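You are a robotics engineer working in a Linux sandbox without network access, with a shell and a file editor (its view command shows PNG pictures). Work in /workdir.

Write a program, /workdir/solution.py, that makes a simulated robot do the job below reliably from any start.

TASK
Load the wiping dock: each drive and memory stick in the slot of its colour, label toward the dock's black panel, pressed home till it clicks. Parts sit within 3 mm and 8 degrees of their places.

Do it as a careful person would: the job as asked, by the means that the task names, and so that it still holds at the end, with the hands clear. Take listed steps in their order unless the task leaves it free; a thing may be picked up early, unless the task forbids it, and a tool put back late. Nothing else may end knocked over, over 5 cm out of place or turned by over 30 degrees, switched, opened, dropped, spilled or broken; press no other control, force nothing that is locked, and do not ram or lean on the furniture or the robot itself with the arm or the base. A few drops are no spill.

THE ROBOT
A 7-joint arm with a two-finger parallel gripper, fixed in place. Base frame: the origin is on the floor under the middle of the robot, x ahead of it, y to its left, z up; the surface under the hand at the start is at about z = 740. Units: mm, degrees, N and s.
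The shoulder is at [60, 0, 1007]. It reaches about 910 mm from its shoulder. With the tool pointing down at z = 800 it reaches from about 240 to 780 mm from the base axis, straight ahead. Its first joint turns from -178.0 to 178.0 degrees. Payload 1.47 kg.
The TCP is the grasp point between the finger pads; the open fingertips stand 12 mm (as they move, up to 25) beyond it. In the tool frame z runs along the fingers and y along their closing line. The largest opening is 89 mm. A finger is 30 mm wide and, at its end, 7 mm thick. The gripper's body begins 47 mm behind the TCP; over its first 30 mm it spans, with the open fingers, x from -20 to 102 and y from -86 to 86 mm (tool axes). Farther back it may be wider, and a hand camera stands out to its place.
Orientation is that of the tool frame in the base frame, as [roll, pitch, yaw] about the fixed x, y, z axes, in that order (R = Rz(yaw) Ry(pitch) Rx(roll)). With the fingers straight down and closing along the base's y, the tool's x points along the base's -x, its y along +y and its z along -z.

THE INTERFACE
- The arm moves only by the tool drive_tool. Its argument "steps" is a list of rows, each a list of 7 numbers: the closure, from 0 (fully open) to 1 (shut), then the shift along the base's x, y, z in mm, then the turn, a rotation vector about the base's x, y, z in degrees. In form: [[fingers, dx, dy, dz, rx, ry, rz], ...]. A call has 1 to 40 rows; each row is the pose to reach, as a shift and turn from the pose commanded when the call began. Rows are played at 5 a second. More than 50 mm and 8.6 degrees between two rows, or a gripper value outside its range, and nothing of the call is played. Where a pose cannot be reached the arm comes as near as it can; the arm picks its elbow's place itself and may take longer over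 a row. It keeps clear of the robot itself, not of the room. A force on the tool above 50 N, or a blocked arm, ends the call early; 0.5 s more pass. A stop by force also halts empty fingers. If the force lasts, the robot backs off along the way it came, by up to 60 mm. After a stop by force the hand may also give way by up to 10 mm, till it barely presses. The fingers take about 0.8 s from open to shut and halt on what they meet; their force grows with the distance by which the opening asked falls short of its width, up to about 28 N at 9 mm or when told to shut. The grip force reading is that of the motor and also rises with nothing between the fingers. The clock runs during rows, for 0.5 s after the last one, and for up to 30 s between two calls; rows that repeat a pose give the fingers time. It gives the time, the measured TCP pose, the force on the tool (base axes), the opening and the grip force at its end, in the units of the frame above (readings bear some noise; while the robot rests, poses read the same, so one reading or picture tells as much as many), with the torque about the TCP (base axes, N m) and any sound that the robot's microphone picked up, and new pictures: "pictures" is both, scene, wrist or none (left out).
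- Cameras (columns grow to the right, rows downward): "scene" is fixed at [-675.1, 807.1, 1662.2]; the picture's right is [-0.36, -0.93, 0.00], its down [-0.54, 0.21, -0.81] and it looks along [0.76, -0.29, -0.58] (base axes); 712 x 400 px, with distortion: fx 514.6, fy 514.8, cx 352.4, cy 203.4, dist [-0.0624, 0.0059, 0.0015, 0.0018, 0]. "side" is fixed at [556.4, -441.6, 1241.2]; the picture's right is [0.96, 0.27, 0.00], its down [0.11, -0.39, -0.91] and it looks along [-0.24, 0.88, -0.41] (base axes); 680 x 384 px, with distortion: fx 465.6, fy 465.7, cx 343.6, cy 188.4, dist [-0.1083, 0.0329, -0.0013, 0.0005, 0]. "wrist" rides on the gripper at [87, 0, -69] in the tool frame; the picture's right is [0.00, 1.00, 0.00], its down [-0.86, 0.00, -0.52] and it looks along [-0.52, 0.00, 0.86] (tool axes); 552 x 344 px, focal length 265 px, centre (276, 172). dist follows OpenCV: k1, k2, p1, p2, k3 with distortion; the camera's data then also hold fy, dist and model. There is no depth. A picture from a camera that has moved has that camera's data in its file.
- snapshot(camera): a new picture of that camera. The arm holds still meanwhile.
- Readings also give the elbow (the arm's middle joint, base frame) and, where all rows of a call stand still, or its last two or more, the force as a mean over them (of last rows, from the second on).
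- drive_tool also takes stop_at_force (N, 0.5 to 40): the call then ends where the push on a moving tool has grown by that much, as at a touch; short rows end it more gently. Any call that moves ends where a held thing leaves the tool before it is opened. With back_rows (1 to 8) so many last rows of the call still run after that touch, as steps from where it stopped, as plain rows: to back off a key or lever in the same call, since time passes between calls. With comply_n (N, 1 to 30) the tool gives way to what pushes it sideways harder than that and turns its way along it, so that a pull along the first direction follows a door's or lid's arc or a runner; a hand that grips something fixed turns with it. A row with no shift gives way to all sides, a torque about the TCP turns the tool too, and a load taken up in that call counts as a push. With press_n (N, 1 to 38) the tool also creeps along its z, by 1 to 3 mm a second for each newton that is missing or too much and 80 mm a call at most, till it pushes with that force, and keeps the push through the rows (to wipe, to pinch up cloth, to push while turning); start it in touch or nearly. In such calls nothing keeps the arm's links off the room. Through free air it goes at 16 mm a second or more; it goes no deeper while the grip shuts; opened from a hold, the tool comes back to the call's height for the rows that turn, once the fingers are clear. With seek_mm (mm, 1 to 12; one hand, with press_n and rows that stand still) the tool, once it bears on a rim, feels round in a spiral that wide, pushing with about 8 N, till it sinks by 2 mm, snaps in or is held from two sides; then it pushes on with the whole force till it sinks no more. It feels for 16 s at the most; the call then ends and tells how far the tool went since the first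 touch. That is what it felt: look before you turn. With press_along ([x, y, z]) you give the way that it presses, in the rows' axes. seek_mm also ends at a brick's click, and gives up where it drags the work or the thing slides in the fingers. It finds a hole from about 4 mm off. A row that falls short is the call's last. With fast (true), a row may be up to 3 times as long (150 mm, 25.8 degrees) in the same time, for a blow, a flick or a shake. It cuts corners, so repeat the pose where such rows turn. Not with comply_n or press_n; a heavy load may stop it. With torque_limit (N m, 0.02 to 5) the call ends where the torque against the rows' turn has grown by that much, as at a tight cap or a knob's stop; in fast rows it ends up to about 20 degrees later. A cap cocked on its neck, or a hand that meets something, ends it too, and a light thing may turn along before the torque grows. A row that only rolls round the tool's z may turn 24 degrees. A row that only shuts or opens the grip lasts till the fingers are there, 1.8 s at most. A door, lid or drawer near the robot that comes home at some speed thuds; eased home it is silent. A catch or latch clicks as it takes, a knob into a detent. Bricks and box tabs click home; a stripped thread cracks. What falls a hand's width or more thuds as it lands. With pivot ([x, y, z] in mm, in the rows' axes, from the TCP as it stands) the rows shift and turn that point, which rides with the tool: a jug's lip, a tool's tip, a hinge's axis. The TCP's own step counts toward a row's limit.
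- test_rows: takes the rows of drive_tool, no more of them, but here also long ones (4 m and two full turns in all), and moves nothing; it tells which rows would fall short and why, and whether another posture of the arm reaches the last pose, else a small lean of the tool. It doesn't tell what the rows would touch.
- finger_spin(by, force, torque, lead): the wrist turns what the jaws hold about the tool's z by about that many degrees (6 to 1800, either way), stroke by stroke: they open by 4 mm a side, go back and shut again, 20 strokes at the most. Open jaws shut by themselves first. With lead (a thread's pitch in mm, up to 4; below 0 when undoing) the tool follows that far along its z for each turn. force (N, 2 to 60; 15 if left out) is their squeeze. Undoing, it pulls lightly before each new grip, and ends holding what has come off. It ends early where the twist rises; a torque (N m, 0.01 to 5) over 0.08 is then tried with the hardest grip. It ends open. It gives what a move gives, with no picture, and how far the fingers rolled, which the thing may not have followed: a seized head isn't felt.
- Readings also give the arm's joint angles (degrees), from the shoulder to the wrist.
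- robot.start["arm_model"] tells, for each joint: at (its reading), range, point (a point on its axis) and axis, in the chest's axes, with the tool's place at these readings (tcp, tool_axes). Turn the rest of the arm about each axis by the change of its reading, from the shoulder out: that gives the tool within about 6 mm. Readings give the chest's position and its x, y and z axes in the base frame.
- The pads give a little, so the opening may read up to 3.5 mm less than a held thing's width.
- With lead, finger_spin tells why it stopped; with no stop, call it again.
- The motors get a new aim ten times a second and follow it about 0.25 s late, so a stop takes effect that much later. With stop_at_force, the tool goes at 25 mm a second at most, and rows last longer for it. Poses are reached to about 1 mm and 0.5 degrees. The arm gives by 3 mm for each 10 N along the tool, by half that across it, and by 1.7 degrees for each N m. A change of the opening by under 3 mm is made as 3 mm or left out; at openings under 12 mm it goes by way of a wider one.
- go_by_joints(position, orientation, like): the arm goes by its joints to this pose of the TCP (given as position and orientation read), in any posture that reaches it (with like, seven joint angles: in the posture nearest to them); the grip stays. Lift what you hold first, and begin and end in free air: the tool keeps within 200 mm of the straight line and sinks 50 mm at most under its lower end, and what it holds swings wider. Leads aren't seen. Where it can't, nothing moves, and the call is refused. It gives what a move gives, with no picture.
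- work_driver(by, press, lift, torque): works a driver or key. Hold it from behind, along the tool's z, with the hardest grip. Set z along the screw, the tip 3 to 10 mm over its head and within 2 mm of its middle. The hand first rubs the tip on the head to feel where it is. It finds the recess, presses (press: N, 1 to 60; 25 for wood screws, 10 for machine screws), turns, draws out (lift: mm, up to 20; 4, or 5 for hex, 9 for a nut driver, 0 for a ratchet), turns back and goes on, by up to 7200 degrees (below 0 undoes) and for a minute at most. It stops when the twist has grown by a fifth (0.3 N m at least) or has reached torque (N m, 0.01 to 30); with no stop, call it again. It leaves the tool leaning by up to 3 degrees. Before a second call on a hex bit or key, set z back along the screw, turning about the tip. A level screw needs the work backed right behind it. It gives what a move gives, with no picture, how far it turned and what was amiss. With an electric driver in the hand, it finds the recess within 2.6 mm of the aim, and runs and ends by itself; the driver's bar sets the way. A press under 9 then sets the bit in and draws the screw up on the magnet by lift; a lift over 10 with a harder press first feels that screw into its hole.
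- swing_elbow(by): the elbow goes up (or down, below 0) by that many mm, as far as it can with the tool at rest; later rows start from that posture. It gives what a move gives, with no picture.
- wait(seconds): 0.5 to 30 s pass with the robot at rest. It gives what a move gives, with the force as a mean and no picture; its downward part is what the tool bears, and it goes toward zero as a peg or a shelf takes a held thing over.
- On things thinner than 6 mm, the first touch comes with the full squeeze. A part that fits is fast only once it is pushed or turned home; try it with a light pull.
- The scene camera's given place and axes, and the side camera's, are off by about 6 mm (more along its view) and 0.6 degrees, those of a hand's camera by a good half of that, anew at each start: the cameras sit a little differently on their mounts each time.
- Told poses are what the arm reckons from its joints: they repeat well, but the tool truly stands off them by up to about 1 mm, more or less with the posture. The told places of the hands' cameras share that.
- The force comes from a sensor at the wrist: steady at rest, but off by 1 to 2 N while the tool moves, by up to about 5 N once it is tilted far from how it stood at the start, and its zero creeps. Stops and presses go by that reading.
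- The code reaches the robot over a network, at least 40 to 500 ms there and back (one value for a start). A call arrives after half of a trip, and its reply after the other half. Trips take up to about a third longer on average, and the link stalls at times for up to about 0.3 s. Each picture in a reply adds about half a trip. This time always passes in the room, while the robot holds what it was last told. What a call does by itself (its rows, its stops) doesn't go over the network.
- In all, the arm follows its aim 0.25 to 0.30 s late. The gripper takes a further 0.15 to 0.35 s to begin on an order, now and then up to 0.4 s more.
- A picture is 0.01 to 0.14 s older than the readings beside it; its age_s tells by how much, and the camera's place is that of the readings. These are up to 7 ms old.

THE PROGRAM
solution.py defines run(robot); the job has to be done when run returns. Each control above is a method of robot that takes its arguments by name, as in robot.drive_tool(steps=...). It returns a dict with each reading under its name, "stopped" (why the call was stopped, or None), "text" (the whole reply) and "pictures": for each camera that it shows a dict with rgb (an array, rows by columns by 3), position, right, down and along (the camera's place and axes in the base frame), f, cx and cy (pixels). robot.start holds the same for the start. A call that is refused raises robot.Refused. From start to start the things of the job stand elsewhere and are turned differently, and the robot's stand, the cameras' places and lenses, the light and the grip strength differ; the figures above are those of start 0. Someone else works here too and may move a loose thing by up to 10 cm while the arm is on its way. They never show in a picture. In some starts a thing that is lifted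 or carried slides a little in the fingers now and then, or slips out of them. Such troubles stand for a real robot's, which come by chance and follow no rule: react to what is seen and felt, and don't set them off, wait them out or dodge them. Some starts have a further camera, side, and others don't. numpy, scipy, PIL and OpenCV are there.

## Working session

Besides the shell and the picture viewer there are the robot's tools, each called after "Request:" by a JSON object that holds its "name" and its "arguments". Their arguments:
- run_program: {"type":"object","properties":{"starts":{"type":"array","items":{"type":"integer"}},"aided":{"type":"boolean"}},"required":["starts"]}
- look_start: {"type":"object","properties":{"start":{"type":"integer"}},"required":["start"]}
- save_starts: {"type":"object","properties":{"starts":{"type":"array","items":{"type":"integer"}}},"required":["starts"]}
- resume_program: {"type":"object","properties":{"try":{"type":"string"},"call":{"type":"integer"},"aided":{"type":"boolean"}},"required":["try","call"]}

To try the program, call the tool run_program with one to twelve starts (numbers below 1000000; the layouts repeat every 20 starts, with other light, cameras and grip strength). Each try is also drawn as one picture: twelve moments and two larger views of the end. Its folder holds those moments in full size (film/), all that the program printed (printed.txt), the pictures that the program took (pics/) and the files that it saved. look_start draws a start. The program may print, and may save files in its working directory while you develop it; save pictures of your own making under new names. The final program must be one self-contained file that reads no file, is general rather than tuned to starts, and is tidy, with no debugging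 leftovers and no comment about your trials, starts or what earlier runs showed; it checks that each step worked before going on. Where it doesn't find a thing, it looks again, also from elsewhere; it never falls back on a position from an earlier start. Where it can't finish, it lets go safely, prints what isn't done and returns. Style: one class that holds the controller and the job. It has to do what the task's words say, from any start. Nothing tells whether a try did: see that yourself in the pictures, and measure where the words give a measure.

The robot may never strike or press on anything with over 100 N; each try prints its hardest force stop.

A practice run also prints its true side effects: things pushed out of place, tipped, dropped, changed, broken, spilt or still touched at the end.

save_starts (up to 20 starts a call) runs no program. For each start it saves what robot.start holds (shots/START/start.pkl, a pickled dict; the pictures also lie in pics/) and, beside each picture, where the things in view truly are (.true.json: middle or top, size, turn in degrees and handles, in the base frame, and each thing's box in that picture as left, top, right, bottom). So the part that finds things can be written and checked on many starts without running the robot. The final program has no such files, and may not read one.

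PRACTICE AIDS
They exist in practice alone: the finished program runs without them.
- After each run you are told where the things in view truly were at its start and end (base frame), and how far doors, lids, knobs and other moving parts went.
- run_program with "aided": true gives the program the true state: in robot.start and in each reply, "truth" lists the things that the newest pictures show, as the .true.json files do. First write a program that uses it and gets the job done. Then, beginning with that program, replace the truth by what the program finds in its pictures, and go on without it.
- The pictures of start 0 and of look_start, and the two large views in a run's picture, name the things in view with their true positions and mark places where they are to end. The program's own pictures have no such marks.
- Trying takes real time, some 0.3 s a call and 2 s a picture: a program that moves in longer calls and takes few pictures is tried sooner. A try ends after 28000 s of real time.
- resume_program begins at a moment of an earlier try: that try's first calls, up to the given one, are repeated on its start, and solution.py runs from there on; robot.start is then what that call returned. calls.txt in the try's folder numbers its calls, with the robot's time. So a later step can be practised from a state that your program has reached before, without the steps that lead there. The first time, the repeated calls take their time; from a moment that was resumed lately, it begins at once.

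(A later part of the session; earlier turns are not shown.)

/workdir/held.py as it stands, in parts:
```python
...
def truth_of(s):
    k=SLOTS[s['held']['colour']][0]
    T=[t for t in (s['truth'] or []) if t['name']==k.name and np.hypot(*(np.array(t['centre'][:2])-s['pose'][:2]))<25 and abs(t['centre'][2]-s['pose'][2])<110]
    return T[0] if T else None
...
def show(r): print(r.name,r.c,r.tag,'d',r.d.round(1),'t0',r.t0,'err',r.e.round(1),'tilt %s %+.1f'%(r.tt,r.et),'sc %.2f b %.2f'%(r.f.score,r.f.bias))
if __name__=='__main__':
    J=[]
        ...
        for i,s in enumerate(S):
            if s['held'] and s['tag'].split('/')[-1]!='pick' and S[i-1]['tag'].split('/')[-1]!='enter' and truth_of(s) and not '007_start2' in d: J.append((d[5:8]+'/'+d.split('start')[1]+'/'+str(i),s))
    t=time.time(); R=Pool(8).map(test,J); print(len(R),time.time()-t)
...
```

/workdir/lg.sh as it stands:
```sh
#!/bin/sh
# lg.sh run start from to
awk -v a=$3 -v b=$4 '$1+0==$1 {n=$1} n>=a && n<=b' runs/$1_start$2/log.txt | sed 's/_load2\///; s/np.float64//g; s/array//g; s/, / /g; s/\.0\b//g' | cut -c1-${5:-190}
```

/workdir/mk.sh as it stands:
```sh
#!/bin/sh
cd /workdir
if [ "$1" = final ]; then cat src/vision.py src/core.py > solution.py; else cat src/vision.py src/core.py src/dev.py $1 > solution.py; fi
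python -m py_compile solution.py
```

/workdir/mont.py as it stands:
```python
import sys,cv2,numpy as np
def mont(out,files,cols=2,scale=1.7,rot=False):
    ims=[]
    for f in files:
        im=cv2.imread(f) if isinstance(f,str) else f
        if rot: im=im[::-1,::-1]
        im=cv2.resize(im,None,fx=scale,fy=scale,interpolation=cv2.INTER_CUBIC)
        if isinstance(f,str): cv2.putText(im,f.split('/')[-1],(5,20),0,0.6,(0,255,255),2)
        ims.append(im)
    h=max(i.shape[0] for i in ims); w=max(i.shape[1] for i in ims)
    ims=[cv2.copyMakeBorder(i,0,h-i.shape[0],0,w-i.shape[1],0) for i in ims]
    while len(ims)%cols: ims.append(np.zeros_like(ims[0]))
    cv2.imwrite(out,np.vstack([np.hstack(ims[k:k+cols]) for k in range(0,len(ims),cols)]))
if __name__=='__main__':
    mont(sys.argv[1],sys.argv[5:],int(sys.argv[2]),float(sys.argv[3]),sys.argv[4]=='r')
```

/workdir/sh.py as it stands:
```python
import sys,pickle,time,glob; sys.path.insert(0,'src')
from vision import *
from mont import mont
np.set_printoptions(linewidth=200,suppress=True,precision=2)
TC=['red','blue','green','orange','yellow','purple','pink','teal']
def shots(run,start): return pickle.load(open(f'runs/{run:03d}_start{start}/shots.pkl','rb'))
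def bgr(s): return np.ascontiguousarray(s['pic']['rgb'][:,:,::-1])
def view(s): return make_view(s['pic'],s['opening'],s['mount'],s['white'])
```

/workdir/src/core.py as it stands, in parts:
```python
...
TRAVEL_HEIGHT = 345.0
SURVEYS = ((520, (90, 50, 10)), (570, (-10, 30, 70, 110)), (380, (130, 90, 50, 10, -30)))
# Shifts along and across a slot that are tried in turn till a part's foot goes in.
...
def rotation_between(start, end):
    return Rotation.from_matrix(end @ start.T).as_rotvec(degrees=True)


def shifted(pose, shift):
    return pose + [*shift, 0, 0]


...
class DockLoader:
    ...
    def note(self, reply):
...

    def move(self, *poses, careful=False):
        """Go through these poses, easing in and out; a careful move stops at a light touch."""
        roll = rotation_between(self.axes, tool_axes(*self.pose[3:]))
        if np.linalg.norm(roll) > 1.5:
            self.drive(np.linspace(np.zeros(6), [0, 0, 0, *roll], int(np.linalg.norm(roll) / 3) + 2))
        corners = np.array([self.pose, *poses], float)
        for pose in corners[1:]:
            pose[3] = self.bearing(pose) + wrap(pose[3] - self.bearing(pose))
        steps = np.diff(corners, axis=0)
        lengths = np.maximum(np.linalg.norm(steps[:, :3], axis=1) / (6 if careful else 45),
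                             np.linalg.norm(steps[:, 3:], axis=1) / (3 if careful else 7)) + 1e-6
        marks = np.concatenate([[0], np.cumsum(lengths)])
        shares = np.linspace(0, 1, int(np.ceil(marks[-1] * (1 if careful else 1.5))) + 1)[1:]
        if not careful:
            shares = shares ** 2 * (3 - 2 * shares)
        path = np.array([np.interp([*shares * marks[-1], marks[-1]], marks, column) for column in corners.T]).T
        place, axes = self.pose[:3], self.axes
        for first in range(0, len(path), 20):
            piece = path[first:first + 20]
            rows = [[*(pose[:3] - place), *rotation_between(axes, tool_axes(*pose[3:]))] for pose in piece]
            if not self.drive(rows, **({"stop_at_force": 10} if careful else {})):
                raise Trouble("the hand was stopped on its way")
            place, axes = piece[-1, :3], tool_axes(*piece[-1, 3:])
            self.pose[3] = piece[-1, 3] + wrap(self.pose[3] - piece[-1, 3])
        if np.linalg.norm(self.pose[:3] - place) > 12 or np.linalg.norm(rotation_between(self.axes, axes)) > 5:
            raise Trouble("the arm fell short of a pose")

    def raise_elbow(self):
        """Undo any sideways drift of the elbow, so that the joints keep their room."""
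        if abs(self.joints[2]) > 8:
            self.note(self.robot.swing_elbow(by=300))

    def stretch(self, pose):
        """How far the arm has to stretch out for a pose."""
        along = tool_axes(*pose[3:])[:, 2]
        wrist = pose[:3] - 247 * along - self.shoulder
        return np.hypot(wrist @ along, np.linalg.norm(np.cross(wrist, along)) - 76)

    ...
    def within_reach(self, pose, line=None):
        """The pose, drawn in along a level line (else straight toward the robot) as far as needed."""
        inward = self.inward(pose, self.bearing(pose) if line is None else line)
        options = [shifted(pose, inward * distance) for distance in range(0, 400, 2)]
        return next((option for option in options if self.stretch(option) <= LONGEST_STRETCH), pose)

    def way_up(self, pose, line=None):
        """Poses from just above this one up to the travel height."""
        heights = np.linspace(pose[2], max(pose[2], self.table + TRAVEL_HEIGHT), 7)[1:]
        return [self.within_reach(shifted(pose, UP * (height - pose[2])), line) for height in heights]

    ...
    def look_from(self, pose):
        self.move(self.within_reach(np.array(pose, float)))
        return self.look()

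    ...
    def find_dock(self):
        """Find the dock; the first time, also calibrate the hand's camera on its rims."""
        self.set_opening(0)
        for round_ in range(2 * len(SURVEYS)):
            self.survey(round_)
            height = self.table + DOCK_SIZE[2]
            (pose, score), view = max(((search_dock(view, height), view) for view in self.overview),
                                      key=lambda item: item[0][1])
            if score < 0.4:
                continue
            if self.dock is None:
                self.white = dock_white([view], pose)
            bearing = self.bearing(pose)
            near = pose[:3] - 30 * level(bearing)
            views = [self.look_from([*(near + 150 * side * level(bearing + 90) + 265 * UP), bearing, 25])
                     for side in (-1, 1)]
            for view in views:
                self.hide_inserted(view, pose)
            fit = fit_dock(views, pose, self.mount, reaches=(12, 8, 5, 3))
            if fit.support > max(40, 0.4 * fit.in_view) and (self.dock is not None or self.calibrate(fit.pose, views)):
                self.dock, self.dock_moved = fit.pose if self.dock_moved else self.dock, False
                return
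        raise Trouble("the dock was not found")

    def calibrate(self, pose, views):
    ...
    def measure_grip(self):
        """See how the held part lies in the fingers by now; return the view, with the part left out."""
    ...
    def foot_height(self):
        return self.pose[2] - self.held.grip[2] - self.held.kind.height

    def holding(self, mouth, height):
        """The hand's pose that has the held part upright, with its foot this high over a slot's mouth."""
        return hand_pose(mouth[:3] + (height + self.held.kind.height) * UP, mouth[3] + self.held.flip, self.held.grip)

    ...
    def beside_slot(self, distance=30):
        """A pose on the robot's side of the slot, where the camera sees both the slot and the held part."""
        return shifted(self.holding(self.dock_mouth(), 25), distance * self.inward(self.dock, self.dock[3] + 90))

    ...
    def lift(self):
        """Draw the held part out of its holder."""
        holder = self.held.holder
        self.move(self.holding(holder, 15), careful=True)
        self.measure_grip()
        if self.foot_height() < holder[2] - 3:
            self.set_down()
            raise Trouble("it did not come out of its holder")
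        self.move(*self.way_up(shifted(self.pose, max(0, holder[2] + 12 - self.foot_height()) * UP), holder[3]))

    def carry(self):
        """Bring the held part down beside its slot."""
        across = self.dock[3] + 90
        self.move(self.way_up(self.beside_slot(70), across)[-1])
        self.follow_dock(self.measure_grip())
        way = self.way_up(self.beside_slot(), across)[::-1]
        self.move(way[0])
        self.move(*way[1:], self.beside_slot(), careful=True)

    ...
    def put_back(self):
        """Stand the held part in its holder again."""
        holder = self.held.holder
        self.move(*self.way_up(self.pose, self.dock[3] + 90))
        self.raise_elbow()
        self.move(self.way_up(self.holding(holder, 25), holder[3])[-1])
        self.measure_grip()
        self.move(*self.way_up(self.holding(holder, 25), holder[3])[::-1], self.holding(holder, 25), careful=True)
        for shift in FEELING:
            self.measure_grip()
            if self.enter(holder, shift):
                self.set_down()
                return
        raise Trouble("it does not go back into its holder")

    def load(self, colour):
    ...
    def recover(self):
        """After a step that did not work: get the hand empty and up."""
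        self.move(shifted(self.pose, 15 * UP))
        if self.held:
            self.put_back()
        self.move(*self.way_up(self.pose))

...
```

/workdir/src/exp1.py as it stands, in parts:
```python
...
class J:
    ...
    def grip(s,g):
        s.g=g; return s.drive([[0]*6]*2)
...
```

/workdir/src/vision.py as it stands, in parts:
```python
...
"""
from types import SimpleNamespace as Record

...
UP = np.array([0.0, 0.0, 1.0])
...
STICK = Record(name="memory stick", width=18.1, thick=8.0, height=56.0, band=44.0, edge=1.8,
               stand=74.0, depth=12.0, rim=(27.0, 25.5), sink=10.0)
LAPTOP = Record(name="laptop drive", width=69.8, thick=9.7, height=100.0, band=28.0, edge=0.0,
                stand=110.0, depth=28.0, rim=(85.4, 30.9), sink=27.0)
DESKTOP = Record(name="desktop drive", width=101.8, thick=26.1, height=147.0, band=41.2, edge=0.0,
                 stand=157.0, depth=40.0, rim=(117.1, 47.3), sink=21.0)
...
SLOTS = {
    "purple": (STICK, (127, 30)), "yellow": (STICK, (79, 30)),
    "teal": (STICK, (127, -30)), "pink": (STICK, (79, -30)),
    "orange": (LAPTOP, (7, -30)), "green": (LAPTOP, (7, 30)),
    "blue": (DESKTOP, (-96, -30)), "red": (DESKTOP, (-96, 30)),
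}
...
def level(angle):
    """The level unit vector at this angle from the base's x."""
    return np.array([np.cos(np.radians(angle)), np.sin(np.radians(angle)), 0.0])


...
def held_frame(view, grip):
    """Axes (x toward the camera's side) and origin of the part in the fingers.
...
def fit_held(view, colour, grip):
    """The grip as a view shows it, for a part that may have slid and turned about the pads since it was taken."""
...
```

```bash
cd /workdir && ./lg.sh 008 10 1 31 240 | cut -d' ' -f1,3-11,20- | tail -16; echo; grep -n "TROUBLE" runs/008_start{2,3}/log.txt | head -8; grep -m3 -B3 "orange the arm fell" runs/008_start2/log.txt | cut -c1-260 | head -5
```

```text
21 6 work/find_dock/survey 
22 work/find_dock/survey/move 14 [255 535.3 1132.8] [179.7 -30.9 70.4] F 0 19 J [69 1 0 0]  
23 7 work/find_dock/survey 
24 work/find_dock/survey/move 14 [-135 536.1 1132.7] [179.9 -30.9 109.8] F 0 19.9 J [89 20 3 -2]  
25 8 work/find_dock/survey 
  > search_dock [] (([ 362.96 -417.89  802.
  > search_dock [] (([391.08 495.24 802.  
  > search_dock [] (([396.65 491.69 802.  
  > search_dock [] (([189.43 827.36 802.  
26 work/find_dock/move 20 [484.9 389.7 1069.4] [-179.6 -25.2 57.3] F 0 20 J [57 -17 11 -23]  
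27 work/find_dock/move 3 [499.3 386.9 1067.5] [-179.7 -25.3 56.1] F 0 19.3 J [56 -18 11 -23]  
28 9 work/find_dock 
29 work/find_dock/move 12 [249.6 553.2 1067] [-179.9 -24.9 56.2] F 0 19.9 J [71 2 -10 22]  
30 10 work/find_dock 
  > fit_dock [] {'pose': ([394.98 494.05 802.  0. 0.]) 'support': np.int64(281) 'in_view': np.int64(720)} 0.3s
31 work/find_dock/survey/move 19 [-111.6 335.2 1122.3] [179.8 -29.7 117.8] F 0 19.5 J [138 -14 -17 13]  ['out of reach approached as far as the arm can: row 14 (row 14: the arm would meet the rob

runs/008_start2/log.txt:123:TROUBLE yellow it did not come out of its holder
runs/008_start2/log.txt:372:TROUBLE orange the arm fell short of a pose
runs/008_start2/log.txt:447:TROUBLE orange the arm fell short of a pose
runs/008_start2/log.txt:523:TROUBLE orange the arm fell short of a pose
runs/008_start2/log.txt:600:TROUBLE orange the arm fell short of a pose
runs/008_start2/log.txt:657:TROUBLE red the arm fell short of a pose
runs/008_start2/log.txt:666:TROUBLE red the arm fell short of a pose
runs/008_start2/log.txt:675:TROUBLE red the arm fell short of a pose
304 544.2 work/_load2/lift/move 9 [620.4, 284.6, 1085.5] [179.9, -13.9, 55.6] F [0.4, 0.6, -0.7] T [-0.09, 0.07, 0.0] op 9.6 27.8 J [165, -121, -23, -16]  
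305 549.3 work/_load2/carry/move 20 [328.3, 403.1, 1085.0] [179.9, -11.6, -45.8] F [-0.5, 0.7, -0.8] T [-0.1, -0.06, 0.0] op 9.6 27.7 J [173, -102, -24, 118]  
306 550.9 work/_load2/carry/move 9 [297.4, 414.6, 1084.7] [-179.6, -11.3, -57.1] F [-0.3, 0.5, -0.7] T [-0.07, -0.05, 0.02] op 9.6 28.0 J [175, -93, -32, 140]  ['out of reach, approached as far as the arm can: row 3 (row 3: joint 1 at its end (1 is at ']
TROUBLE orange the arm fell short of a pose
--
```

```bash
cd /workdir && n=$(grep -n -m1 "slipped" runs/008_start3/log.txt | cut -d: -f1); sed -n "$((n-22)),$((n+16))p" runs/008_start3/log.txt | sed 's/_load2\///; s/np.float64//g; s/array//g; s/, / /g; s/\.0\b//g; s/ T \[[^]]*\]//' | cut -c1-220
```

```text
87 162.4 work/pick/locate/move 8 [459.7 276.8 1044.8] [180 -20 32.9] F [0.4 -0.2 -0.2] op 28 0 J [25 10 2 0]  
88 SNAP 21 work/pick/locate 
   > find_standing ['yellow'] {'pose': ([556.5  220.09 813.8   32.44]) 'share': (0.86) 'fill': (0.93) 'quality': (0.8)} 0.1s
   > label_evidence ['yellow'] -2.0742469714904157 0.0s
89 164.3 work/pick/move 5 [556.7 219.5 1084.7] [180 -14.1 32.3] F [0.2 -0.1 0] op 28 0 J [20 3 2 -10]  
90 165.6 work/pick/move 3 [556.6 220.5 1047.2] [180 -14.1 32.3] F [0.1 0.1 -0.1] op 28 0.1 J [20 4 2 -10]  
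91 SNAP 22 work/pick 
92 168 work/pick/move 8 [556.7 220.2 859.2] [180 -13.9 32.8] F [-0.2 0 0.3] op 28 0 J [19 4 3 -12]  
93 SNAP 23 work/pick 
94 169.2 work/pick/move 2 [555.8 220.3 848.7] [-180 -13.9 30.8] F [-0.3 -0.2 0] op 28 0 J [20 4 2 -9]  
95 171.8 work/pick/move 9 [556 220.2 803.6] [-180 -13.9 30.8] F [0.1 0 0.3] op 28 0.1 J [20 4 2 -9]  
96 173.4 work/pick/set_opening 3 [556 220.3 803.6] [-180 -13.9 30.3] F [0.2 -0.1 0.3] op 9.2 27.8 J [20 3 2 -8]  
97 175.3 work/lift/move 6 [555.8 220.1 830.8] [-180 -14 30.8] F [0 0.4 -0.8] op 9.2 27.3 J [20 4 2 -9]  
98 SNAP 24 work/lift/measure_grip [([557 221 813] -149 0 [785 841])]
   > fit_held ['yellow'] {'grip': ([-1.18 -0.04 -9.95  7.45]) 'bias': (-0.2) 'score': np.float32(0.83798057)} 0.5s
99 178.6 work/lift/move 10 [555.7 220 1084.7] [179.9 -14.2 30.8] F [0.2 0 0.1] op 8.8 28.5 J [19 4 2 -8]  
100 183.2 work/carry/move 20 [465.2 397.2 1085.2] [-179.9 -8.3 133.5] F [0 -0.1 0.4] op 8.8 28.1 J [30 15 3 -90]  
101 185.2 work/carry/move 7 [451.1 424.7 1084.8] [-179.9 -7.5 150.1] F [0.1 -0.2 -0.2] op 8.8 27.2 J [32 18 0 -102]  
102 SNAP 25 work/carry/measure_grip [([452 424 1065] -30 6 [1036 1094])]
   > fit_held ['yellow'] {'grip': ([ 0.22 -0.25 -6.85 13.32]) 'bias': (-0.26) 'score': np.float32(0.8062614)} 0.3s
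   > fit_dock [] {'pose': ([401.38 499.88 801.8  -30.21]) 'mount': ([ 0.05 -2.47  1.88  0.16 -0.15 -0.03]) 'support': np.int64(190) 'in_view': np.int64(220)} 0.1s
103 187.1 work/carry/move 3 [463.8 452.4 1085] [179.9 -13.1 149.6] F [-0.1 0 -0.3] op 0 22.6 J [34 18 2 -100] stopped in row 3: the held thing left the tool; the commanded pose is now the measured one ['heard: thud' 'sto
TROUBLE yellow it slipped out of the fingers
104 188.1 work/recover/move 2 [463.9 452.1 1099.6] [179.9 -13 149.6] F [0.2 0.2 0.1] op 0 23 J [35 18 2 -100]  
105 189.1 work/recover/move 2 [458.7 446 1100.2] [179.9 -13.1 149.6] F [0.2 0.2 -0.4] op 0 22.8 J [33 19 2 -100]  
===== yellow
106 190 work/raise_elbow 0 [458.8 446.1 1100.2] [179.9 -13 149.6] F [-0.2 0.2 -0.2] op 0 22.6 J [33 19 2 -100]  ['out of reach approached as far as the arm can: row 1']
107 191.8 work/pick/set_opening 3 [458.8 446.1 1100.3] [179.9 -13 149.6] F [0 0.1 -0.4] op 28 0.1 J [33 19 2 -100]  
   > find_standing ['yellow'] {'pose': ([ 443.07 -144.27  813.8   124.82]) 'share': (0.41) 'fill': (0.37) 'quality': (0.15)} 0.2s
108 196.7 work/pick/locate/move 20 [474 233.6 1076.2] [180 -16.2 61] F [0.4 0 -0.2] op 28 0.1 J [16 8 12 -41]  
109 201.3 work/pick/locate/move 20 [495 -34.6 1046.1] [-179.7 -19.7 -50.5] F [0.3 0 0.1] op 28 0 J [-17 17 -11 55]  
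110 202.9 work/pick/locate/move 5 [496.6 -45.3 1044.6] [-180 -20.1 -54.9] F [0 0.1 -0.1] op 28 0.1 J [-18 17 -13 59]  
111 SNAP 26 work/pick/locate 
112 205.3 work/pick/locate/move 8 [331.9 -159.9 1044.6] [-180 -20 -55.3] F [0.1 0.3 -0.1] op 28 0.1 J [-21 -2 -13 37]  
113 SNAP 27 work/pick/locate 
   > find_standing ['yellow'] {'pose': ([513.5   60.67 813.8   15.  ]) 'share': (0) 'fill': (0.66) 'quality': (0)} 0.2s
   > find_standing ['orange'] {'pose': ([-214.68  812.53  849.8     0.  ]) 'share': (0) 'fill': (1.02) 'quality': (0)} 0.8s
   > find_standing ['green'] {'pose': ([591.07 331.83 849.8   33.  ]) 'share': (0.95) 'fill': (0.77) 'quality': (0.73)} 0.2s
114 211.4 work/pick/locate/move 20 [603.6 220 1044.6] [-179.7 -19.9 32.9] F [0.1 0 0] op 28 0.1 J [12 9 4 -14]  
```

```bash
cd /workdir && grep " J " runs/008_start2/log.txt | grep -v push | grep -v ease | sed -n 1,215p | awk '{s=$0; sub(/.* J /,"",s); sub(/\].*/,"]",s); t=$3; sub(/work\//,"",t); sub(/_load2\//,"",t); if(t~/carry|locate|raise|find_dock|let_go/) printf "%s %s %s | ", $1,t,s}' | sed 's/, /,/g; s/\/move//g; s/pick\///g; s/insert\///g' | cut -c1-5000; echo; grep "fit_dock\|search_dock" runs/008_start10/log.txt | sed 's/np.int64//g; s/array//g' | cut -c1-200
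```

```text
4 find_dock/set_opening [68,5,1,-1] | 5 find_dock/survey [79,10,4,-3] | 7 find_dock/survey [58,-7,-3,2] | 9 find_dock/survey [38,-24,-11,8] | 11 find_dock [59,-18,8,-22] | 13 find_dock [67,9,-9,23] | 15 find_dock/calibrate [65,-7,4,-100] | 16 find_dock/calibrate [64,-6,1,-111] | 18 find_dock/calibrate [66,-9,2,-36] | 20 find_dock/calibrate [69,-11,2,34] | 22 find_dock/calibrate [76,-20,3,108] | 24 find_dock/calibrate [75,-19,3,108] | 25 raise_elbow [75,-19,3,108] | 27 locate [71,-29,-2,-5] | 28 locate [71,-32,2,-18] | 30 locate [54,-43,28,-53] | 32 locate [58,-44,12,-47] | 34 locate [60,-21,-5,-12] | 47 carry [62,-12,-9,97] | 48 carry [62,-9,-6,125] | 50 carry [61,-10,-10,124] | 51 carry [60,-8,-11,127] | 52 carry [63,-12,-10,128] | 72 let_go/set_opening [61,-12,-9,126] | 73 let_go [61,-12,-9,126] | 74 let_go [60,-11,-9,121] | 75 raise_elbow [60,-11,-9,121] | 77 locate [61,-27,-11,9] | 78 locate [68,-39,-5,-25] | 80 locate [54,-58,35,-68] | 97 lift/set_down/let_go/set_opening [62,-46,47,-68] | 98 lift/set_down/let_go [64,-48,44,-65] | 99 lift/set_down/let_go [72,-61,21,-46] | 102 raise_elbow [72,-61,21,-46] | 104 locate [78,-47,-12,-18] | 106 locate [61,-68,40,-70] | 119 carry [113,-57,-2,-52] | 121 carry [113,-65,10,-64] | 122 carry [114,-69,20,-74] | 123 carry [105,-60,39,-88] | 142 let_go/set_opening [95,-53,48,-96] | 143 let_go [98,-56,41,-90] | 144 let_go [106,-68,22,-73] | 145 raise_elbow [106,-68,22,-73] | 147 locate [82,-45,-18,-12] | 149 locate [116,-97,-9,-38] | 162 carry [108,-44,-16,-39] | 164 carry [110,-52,-13,-46] | 165 carry [112,-61,-15,-48] | 166 carry [124,-78,-11,-55] | 186 let_go/set_opening [149,-105,-13,-56] | 187 let_go [135,-89,-9,-58] | 188 let_go [114,-59,-10,-50] | 189 raise_elbow [96,-46,0,-59] | 191 locate [75,-52,-2,-35] | 193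 locate [43,-58,46,-76] | 206 carry [134,-115,37,62] | 207 carry [141,-113,36,98] | 209 carry [130,-104,32,98] | 210 carry [134,-97,36,99] | 211 carry [132,-87,43,98] | 231 let_go/set_opening [125,-81,48,95] | 232 let_go [126,-85,44,95] | 233 let_go [124,-98,30,100] | 234 raise_elbow [121,-73,5,119] | 236 locate [127,-69,-40,40] | 237 locate [129,-73,-44,14] | 239 locate [136,-89,-46,-9] | 252 carry [164,-77,-38,-21] | 254 carry [166,-80,-40,-24] | 255 carry [164,-88,-47,-22] | 256 carry [165,-94,-53,-20] | 285 let_go/set_opening [169,-102,-58,-21] | 286 let_go [168,-96,-52,-23] | 287 let_go [172,-85,-40,-27] | 288 raise_elbow [175,-108,-14,-43] | 290 locate [112,-77,-3,-21] | 292 locate [149,-119,-20,-29] | 305 carry [173,-102,-24,118] | 306 carry [175,-93,-32,140] | 309 recover/put_back/raise_elbow [176,-93,-32,139] | 350 recover/put_back/set_down/let_go/set_opening [148,-96,-80,8] | 351 recover/put_back/set_down/let_go [148,-91,-74,7] | 352 recover/put_back/set_down/let_go [156,-80,-62,0] | 354 raise_elbow [167,-129,-16,-20] | 356 locate [151,-123,-17,-30] | 358 locate [135,-107,20,-37] | 371 carry [174,-101,-26,120] | 372 carry [175,-90,-37,137] | 375 recover/put_back/raise_elbow [175,-92,-33,134] | 417 recover/put_back/set_down/let_go/set_opening [148,-96,-80,8] | 418 recover/put_back/set_down/let_go [147,-90,-75,7] | 419 recover/put_back/set_down/let_go [155,-79,-62,0] | 421 raise_elbow [175,-142,-8,-25] | 423 locate [155,-129,-11,-33] | 425 locate [144,-115,16,-34] | 438 carry [174,-102,-25,120] | 439 carry [175,-90,-35,141] | 

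   > search_dock [] (([401.33, 494.36, 802.  , -48.  ]), 0.7753861546516418) 1.4s
   > search_dock [] (([393.49, 495.84, 802.  , -48.  ]), 0.7817362546920776) 1.5s
   > search_dock [] (([ 423.9 , -293.65,  802.  ,  -51.  ]), 0.22441577911376953) 1.4s
   > fit_dock [] {'pose': ([395.03, 494.38, 802.  , -47.21]), 'mount': ([0., 0., 0., 0., 0., 0.]), 'support': (199), 'in_view': (724)} 0.5s
   > search_dock [] (([ 362.96, -417.89,  802.  ,  -78.  ]), 0.24611835181713104) 2.7s
   > search_dock [] (([391.08, 495.24, 802.  , -48.  ]), 0.8091228008270264) 1.9s
   > search_dock [] (([396.65, 491.69, 802.  , -48.  ]), 0.7600087523460388) 1.8s
   > search_dock [] (([189.43, 827.36, 802.  , 102.  ]), 0.2677754759788513) 1.6s
   > fit_dock [] {'pose': ([394.98, 494.05, 802.  , -47.2 ]), 'mount': ([0., 0., 0., 0., 0., 0.]), 'support': (281), 'in_view': (720)} 0.3s
```

```bash
cd /workdir && python - <<'E'
from sh import *
S=shots(8,10)
print([ (s['tag'][-12:],s['white']) for s in S[:6]])
mont('pics/a.png',[bgr(s) for s in S[:6]],3,1.0)
E
```

```text
[('_dock/survey', None), ('_dock/survey', None), ('_dock/survey', None), ('rk/find_dock', array([211.65, 203.37, 198.95], dtype=float32)), ('rk/find_dock', array([211.65, 203.37, 198.95], dtype=float32)), ('_dock/survey', array([211.65, 203.37, 198.95], dtype=float32))]
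```

View /workdir/pics/a.png

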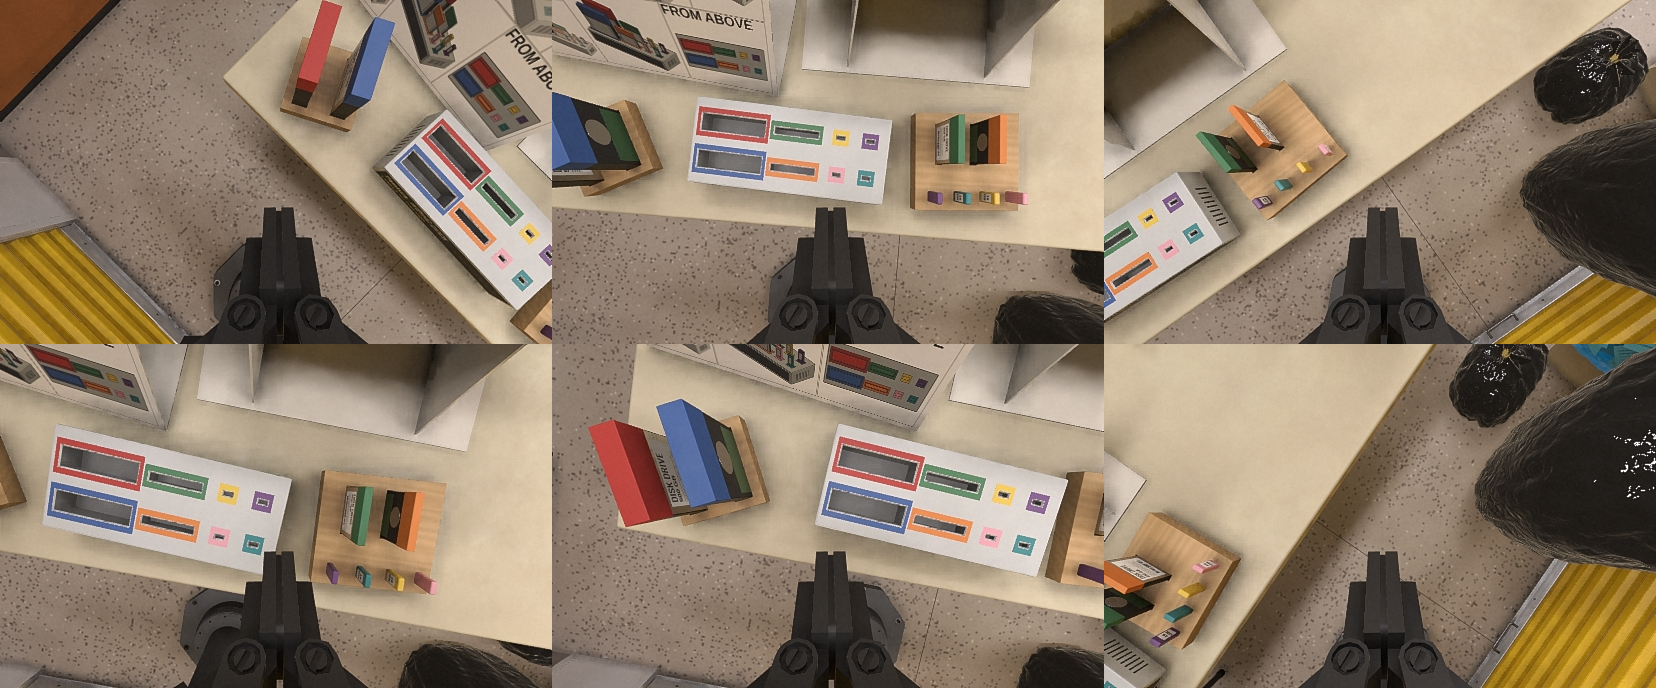

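```bash
cd /workdir && cat > lg.sh <<'E'
#!/bin/sh
# lg.sh run start from to
awk -v a=$3 -v b=$4 '$1+0==$1 {n=$1} n>=a && n<=b' runs/$1_start$2/log.txt | sed 's/work\///; s/_load2\///; s/np.float[0-9]*//g; s/np.int64//g; s/array//g; s/, / /g; s/\.0\b//g; s/ T \[[^]]*\]//; s/  */ /g' | cut -c1-${5:-190}
E
./lg.sh 008 2 88 99; cat > slips.py <<'E'
from held import *
for run in sys.argv[1:]:
  for d in sorted(glob.glob(f'runs/{run}_start*'),key=lambda d:int(d.split('start')[1])):
    S=pickle.load(open(d+'/shots.pkl','rb')); out=[]; cur=None
    for i,s in enumerate(S):
        if not s['held']: continue
        t=truth_of(s); k=SLOTS[s['held']['colour']][0]; tag=s['tag'].split('/')[-2]; g0=s['held']['taken']
        if tag=='lift': cur=[s['held']['colour'][:3]+':']; out.append(cur)
        if len(cur)<4 and t:
            sl=s['pose'][2]-t['centre'][2]-k.height/2-g0[2]; dx=(np.array(t['centre'][:2])-s['pose'][:2])@level(s['pose'][3])[:2]
            tl=abs(t['tilt']-abs(s['pose'][4]-g0[3]))
            cur.append('%d'%round(sl)+('/%d,%.0f'%(t['tilt'],dx) if t['tilt']>1 or abs(dx)>2.5 else ''))
    print(d.split('/')[1],*[' '.join(c) for c in out],sep=' | ')
E
python slips.py 008
```

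```text
88 174.2 pick/move 9 [582.2 202.9 804.1] [-179.9 -14 53.8] F [0.5 0.3 0.2] op 28.1 0.1 J [59 -43 50 -70] 
89 176.2 pick/set_opening 3 [582.2 202.9 804.2] [-179.9 -14.1 53.9] F [0.6 0.5 0.1] op 8.9 28.1 J [59 -43 50 -70] 
90 178.4 lift/move 6 [582 202 831.9] [179.8 -13.8 54] F [0.7 0.5 0] op 8.9 28.4 J [63 -47 46 -67] 
91 SNAP 22 lift/measure_grip [([582 201 792] -126 1 [764 820])]
 > fit_held ['yellow'] {'grip': ([ 1.42 0.19 12.55 11.66]) 'bias': (-0.24) 'score': (0.76550335)} 0.4s
92 180.4 lift/set_down/push 1 [582.1 201.8 828.7] [179.8 -13.8 54] F [0.6 0.4 0.1] op 8.9 28.3 J [62 -46 46 -67] 
93 181.5 lift/set_down/push 1 [582.1 202.1 826.1] [179.8 -13.8 54] F [0.5 0.4 1.3] op 8.9 28.2 J [62 -46 47 -68] 
94 182.6 lift/set_down/push 1 [582.2 202.1 826.1] [179.9 -13.9 54] F [-1.2 -0.1 6.1] op 8.9 27.6 J [62 -46 47 -68] 
95 183.7 lift/set_down/push 1 [582.4 202 826.1] [-180 -13.9 53.9] F [-3.1 -0.7 10.1] op 8.9 27.9 J [62 -46 47 -68] 
96 184.7 lift/set_down/ease_off 1 [581.8 202.1 826.1] [179.7 -13.9 54] F [1.5 0.6 2.4] op 8.9 27.9 J [62 -46 47 -68] 
97 186.3 lift/set_down/let_go/set_opening 3 [580.9 201.6 825] [179.7 -13.9 54] F [0.8 0.5 0.3] op 18 0.1 J [62 -46 47 -68] 
98 188.3 lift/set_down/let_go/move 5 [581.2 201.4 847.1] [179.7 -13.9 54] F [0.8 0.4 0.2] op 18 0.1 J [64 -48 44 -65] 
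99 191.1 lift/set_down/let_go/move 9 [580.9 201.8 1085.5] [-179.5 -13.9 53.8] F [0.7 0.4 0.1] op 18 0.1 J [72 -61 21 -46] 
TROUBLE yellow it did not come out of its holder
008_start2 | pur: 1 1/7,-2 1 | yel: 22 | yel: 0 2/5,-3 1 | tea: 1 2/6,-2 2 | pin: 0 2/7,-2 1 | gre: -1 0/2,-1 0 | ora: 1 0/3,-3 0 | ora: 1 1/2,-0 0 | ora: 0 5 5 | ora: 1 0/2,-1 0/2,-1
008_start3 | pur: 0 -1/6,-1 0/2,1 | yel: 0 2/6,-1
008_start4 | tea: 0 3/6,-2 2 | pin: 0 -1/5,-2 0/4,1 | pur: 0 -1/6,-2 -1 | yel: 0 0/6,-2 0/2,-1 | ora: 1 1 0 | gre: 0 2 3 | blu: 0 6 6 | red: -1 5 5
008_start7 | pur: 0 0/6,-1 0 | yel: 1 1/6,-3 1 | tea: 1 0/6,-3 1 | pin: 0 -1/6,-1 0 | gre: 0 1/2,-1 0 | ora: -1 0/3,-2 0 | red: 1 0 1 | blu: 0 0 0
008_start8 | pur: 0 0/6,-2 0 | yel: 1 1/7,-2 0 | tea: 0 -1/6,-2 -1 | pin: 0 0/9,-2 -1 | gre: 0/0,3 0/3,1 0 | ora: 0 -1 0 | red: 0 -1 0 | blu: 0 -1 -1
008_start10
```

```bash
cd /workdir && python - <<'E'
s=open('src/core.py').read()
def rep(a,b,n=1):
    global s
    assert s.count(a)>=1,a
    s=s.replace(a,b)
rep("(380, (130, 90, 50, 10, -30)))","(430, (100, 60, 20, -20)))")
rep("def move(self, *poses, careful=False):","def move(self, *poses, careful=False, leeway=12):")
rep("""        if np.linalg.norm(self.pose[:3] - place) > 12 or np.linalg.norm(rotation_between(self.axes, axes)) > 5:""",
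"""        if max(np.linalg.norm(self.pose[:3] - place), 2 * np.linalg.norm(rotation_between(self.axes, axes))) > leeway:""")
old=s[s.index("    def raise_elbow"):s.index("    def stretch")]
rep(old,'''    def straighten(self):
        """Undo any sideways drift of the elbow, so that the joints keep their room."""
        if abs(self.joints[2]) < 25:
            return
        bearing = self.bearing(self.pose)
        self.move([*(self.shoulder + 500 * level(bearing))[:2], self.table + 393, bearing, 20], leeway=100)
        orientation = Rotation.from_matrix(self.axes).as_euler("xyz", degrees=True)
        like = [bearing, self.joints[1], 0, self.joints[3], 0, self.joints[5], 0]
        with suppress(self.robot.Refused):
            self.note(self.robot.go_by_joints(position=self.pose[:3].tolist(), orientation=orientation.tolist(), like=like))

''')
rep("""        self.move(self.within_reach(np.array(pose, float)))
""","""        self.move(self.within_reach(np.array(pose, float)), leeway=np.inf)
""")
rep("""            if fit.support > max(40, 0.4 * fit.in_view) and (self.dock is not None or self.calibrate(fit.pose, views)):
                self.dock, self.dock_moved = fit.pose if self.dock_moved else self.dock, False
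                return
""","""            if self.dock is None:
                if fit.support > 40 and self.calibrate(fit.pose, views):
                    return
            elif fit.support > max(40, 0.5 * fit.in_view):
                self.dock, self.dock_moved = fit.pose, False
                return
""")
rep("""        self.move(*self.way_up(self.pose, self.dock[3] + 90))
        self.raise_elbow()
""","""        self.move(*self.way_up(self.pose, self.dock[3] + 90), leeway=40)
""")
rep("""        self.raise_elbow()
        if self.dock_moved""","""        self.straighten()
        if self.dock_moved""")
rep("""        self.raise_elbow()
""","")
rep("""        self.move(self.holding(holder, 15), careful=True)
        self.measure_grip()
        if self.foot_height() < holder[2] - 3:""","""        self.move(self.holding(holder, 15), careful=True)
        self.measure_grip()
        self.held.grip[[0, 3]] = self.held.taken[[0, 3]]
        if self.foot_height() < holder[2] - 3:""")
rep("""        self.move(self.way_up(self.beside_slot(70), across)[-1])
""","""        self.move(self.way_up(self.beside_slot(70 if self.held.kind is DESKTOP else 30), across)[-1])
""")
rep("""        self.move(shifted(self.pose, 15 * UP))
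        if self.held:
            self.put_back()
        self.move(*self.way_up(self.pose))""","""        self.move(shifted(self.pose, 15 * UP), leeway=40)
        if self.held:
            self.put_back()
        self.move(*self.way_up(self.pose), leeway=40)""")
open('src/core.py','w').write(s)
s=open('src/vision.py').read()
rep("from types import","from contextlib import suppress\nfrom types import")
open('src/vision.py','w').write(s)
E
./mk.sh; python held2.py 008 2>&1 | tail -12
```

```text
memory stick measure_grip 36 foot x,y,z,tilt med [ 2.6  0.1  0.4 -3.8] sd [2.9 0.2 1.2 3.5] max [7.5 0.7 3.7 9.9] score 0.70
laptop drive measure_grip 25 foot x,y,z,tilt med [ 2.8  0.1  0.1 -1.5] sd [2.5 0.2 3.1 1.8] max [ 8.1  0.4 11.8  5.9] score 0.77
desktop drive measure_grip 16 foot x,y,z,tilt med [ 0.9  0.2  0.6 -0. ] sd [0.9 0.2 0.7 0.3] max [2.1 0.6 2.2 0.7] score 0.74
```

```bash
cd /workdir && cat > held2.py <<'E'
from held import *
def job(a):
    name,s=a; c=s['held']['colour']; k=SLOTS[c][0]; v=view(s); t=truth_of(s); g0=s['held'].get('taken',s['held']['grip'])
    f=fit_held(v,c,g0); ax0,o0=held_frame(v,g0); ax,o=held_frame(v,f.grip)
    d=((o-ax[:,2]*k.height)-(o0-ax0[:,2]*k.height))@ax0
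    tz=((o0-ax0[:,2]*k.height/2)-t['centre'])@ax0
    im=cv2.resize(bgr(s)[60:344,206:346],None,fx=3,fy=3,interpolation=cv2.INTER_CUBIC)
    for p in f.pixels.reshape(-1,2): cv2.circle(im,tuple(((p-[206,60]+.5)*3).astype(int)),1,(0,255,255),-1)
    cv2.putText(im,name+' %.1f'%(f.grip[3]-g0[3]),(5,25),0,0.9,(0,0,255),2)
    tag=s['tag'].split('/'); tag=tag[-2] if tag[-1]=='measure_grip' else {'enter':'insert','pick':'x'}.get(tag[-1],tag[-1])
    return Record(name=name,k=k.name,tag=tag,d=d,dt=f.grip[3]-g0[3],t0=g0[3],still=abs(t['tilt']-abs(s['pose'][4]-g0[3]))<=1.2 and abs(tz[2])<8,ez=d[2]+tz[2],score=f.score,im=im)
if __name__=='__main__':
    J=[]
    for run in sys.argv[1:]:
      for d in sorted(glob.glob(f'runs/{run}_start*')):
        S=pickle.load(open(d+'/shots.pkl','rb'))
        for i,s in enumerate(S):
            if s['held'] and S[i-1]['tag']!=s['tag'] and truth_of(s) and not '007_start2' in d and not s['tag'].endswith('pick') and 'put_back' not in s['tag']: J.append((d[5:8]+'/'+d.split('start')[1]+'/'+str(i),s))
    R=Pool(2).map(job,J)
    for k in (STICK,LAPTOP,DESKTOP):
      for tag in sorted({r.tag for r in R}):
        G=[r for r in R if r.k==k.name and r.tag==tag and r.still]
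        if G:
            A=np.array([[r.d[0],r.d[1],r.ez,r.dt] for r in G]); print(k.name,tag,len(G),'foot x,y,z,tilt med',np.median(A,0).round(1),'sd',A.std(0).round(1),'max',abs(A).max(0).round(1),'score %.2f'%min(r.score for r in G))
    G=sorted([r for r in R if r.still and r.tag!='lift'],key=lambda r:-abs(r.d[0]))
    mont('pics/a.png',[r.im for r in G[:5]+G[20:21]],6,0.7)
E
python held2.py 008
```

```text
memory stick carry 18 foot x,y,z,tilt med [ 0.3  0.1  0.1 -0. ] sd [0.8 0.2 1.4 1.4] max [2.6 0.5 3.5 4.4] score 0.71
memory stick insert 17 foot x,y,z,tilt med [0.  0.1 0.3 0.2] sd [0.5 0.1 1.5 1.3] max [1.  0.4 3.7 2.4] score 0.70
memory stick lift 18 foot x,y,z,tilt med [ 5.5  0.1  0.5 -6.1] sd [0.8 0.3 1.  1. ] max [7.5 0.7 2.8 9.9] score 0.74
laptop drive carry 6 foot x,y,z,tilt med [0.  0.2 2.2 0.7] sd [1.3 0.2 2.1 0.4] max [2.7 0.4 3.2 1.1] score 0.78
laptop drive insert 7 foot x,y,z,tilt med [0.3 0.2 2.2 0.6] sd [1.2 0.1 1.7 0.6] max [2.8 0.3 2.8 1.1] score 0.79
laptop drive lift 11 foot x,y,z,tilt med [ 4.3 -0.  -0.8 -2.4] sd [2.  0.2 3.8 1.5] max [ 5.8  0.4 11.8  3.6] score 0.77
desktop drive carry 6 foot x,y,z,tilt med [0.8 0.2 0.8 0.1] sd [0.8 0.2 0.5 0.4] max [1.4 0.6 1.5 0.7] score 0.74
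desktop drive insert 6 foot x,y,z,tilt med [0.7 0.2 0.9 0.1] sd [0.9 0.1 0.8 0.4] max [1.6 0.4 2.2 0.7] score 0.73
desktop drive lift 6 foot x,y,z,tilt med [ 1.   0.3  0.4 -0.3] sd [0.8 0.2 0.4 0.1] max [2.1 0.6 1.1 0.4] score 0.75
```

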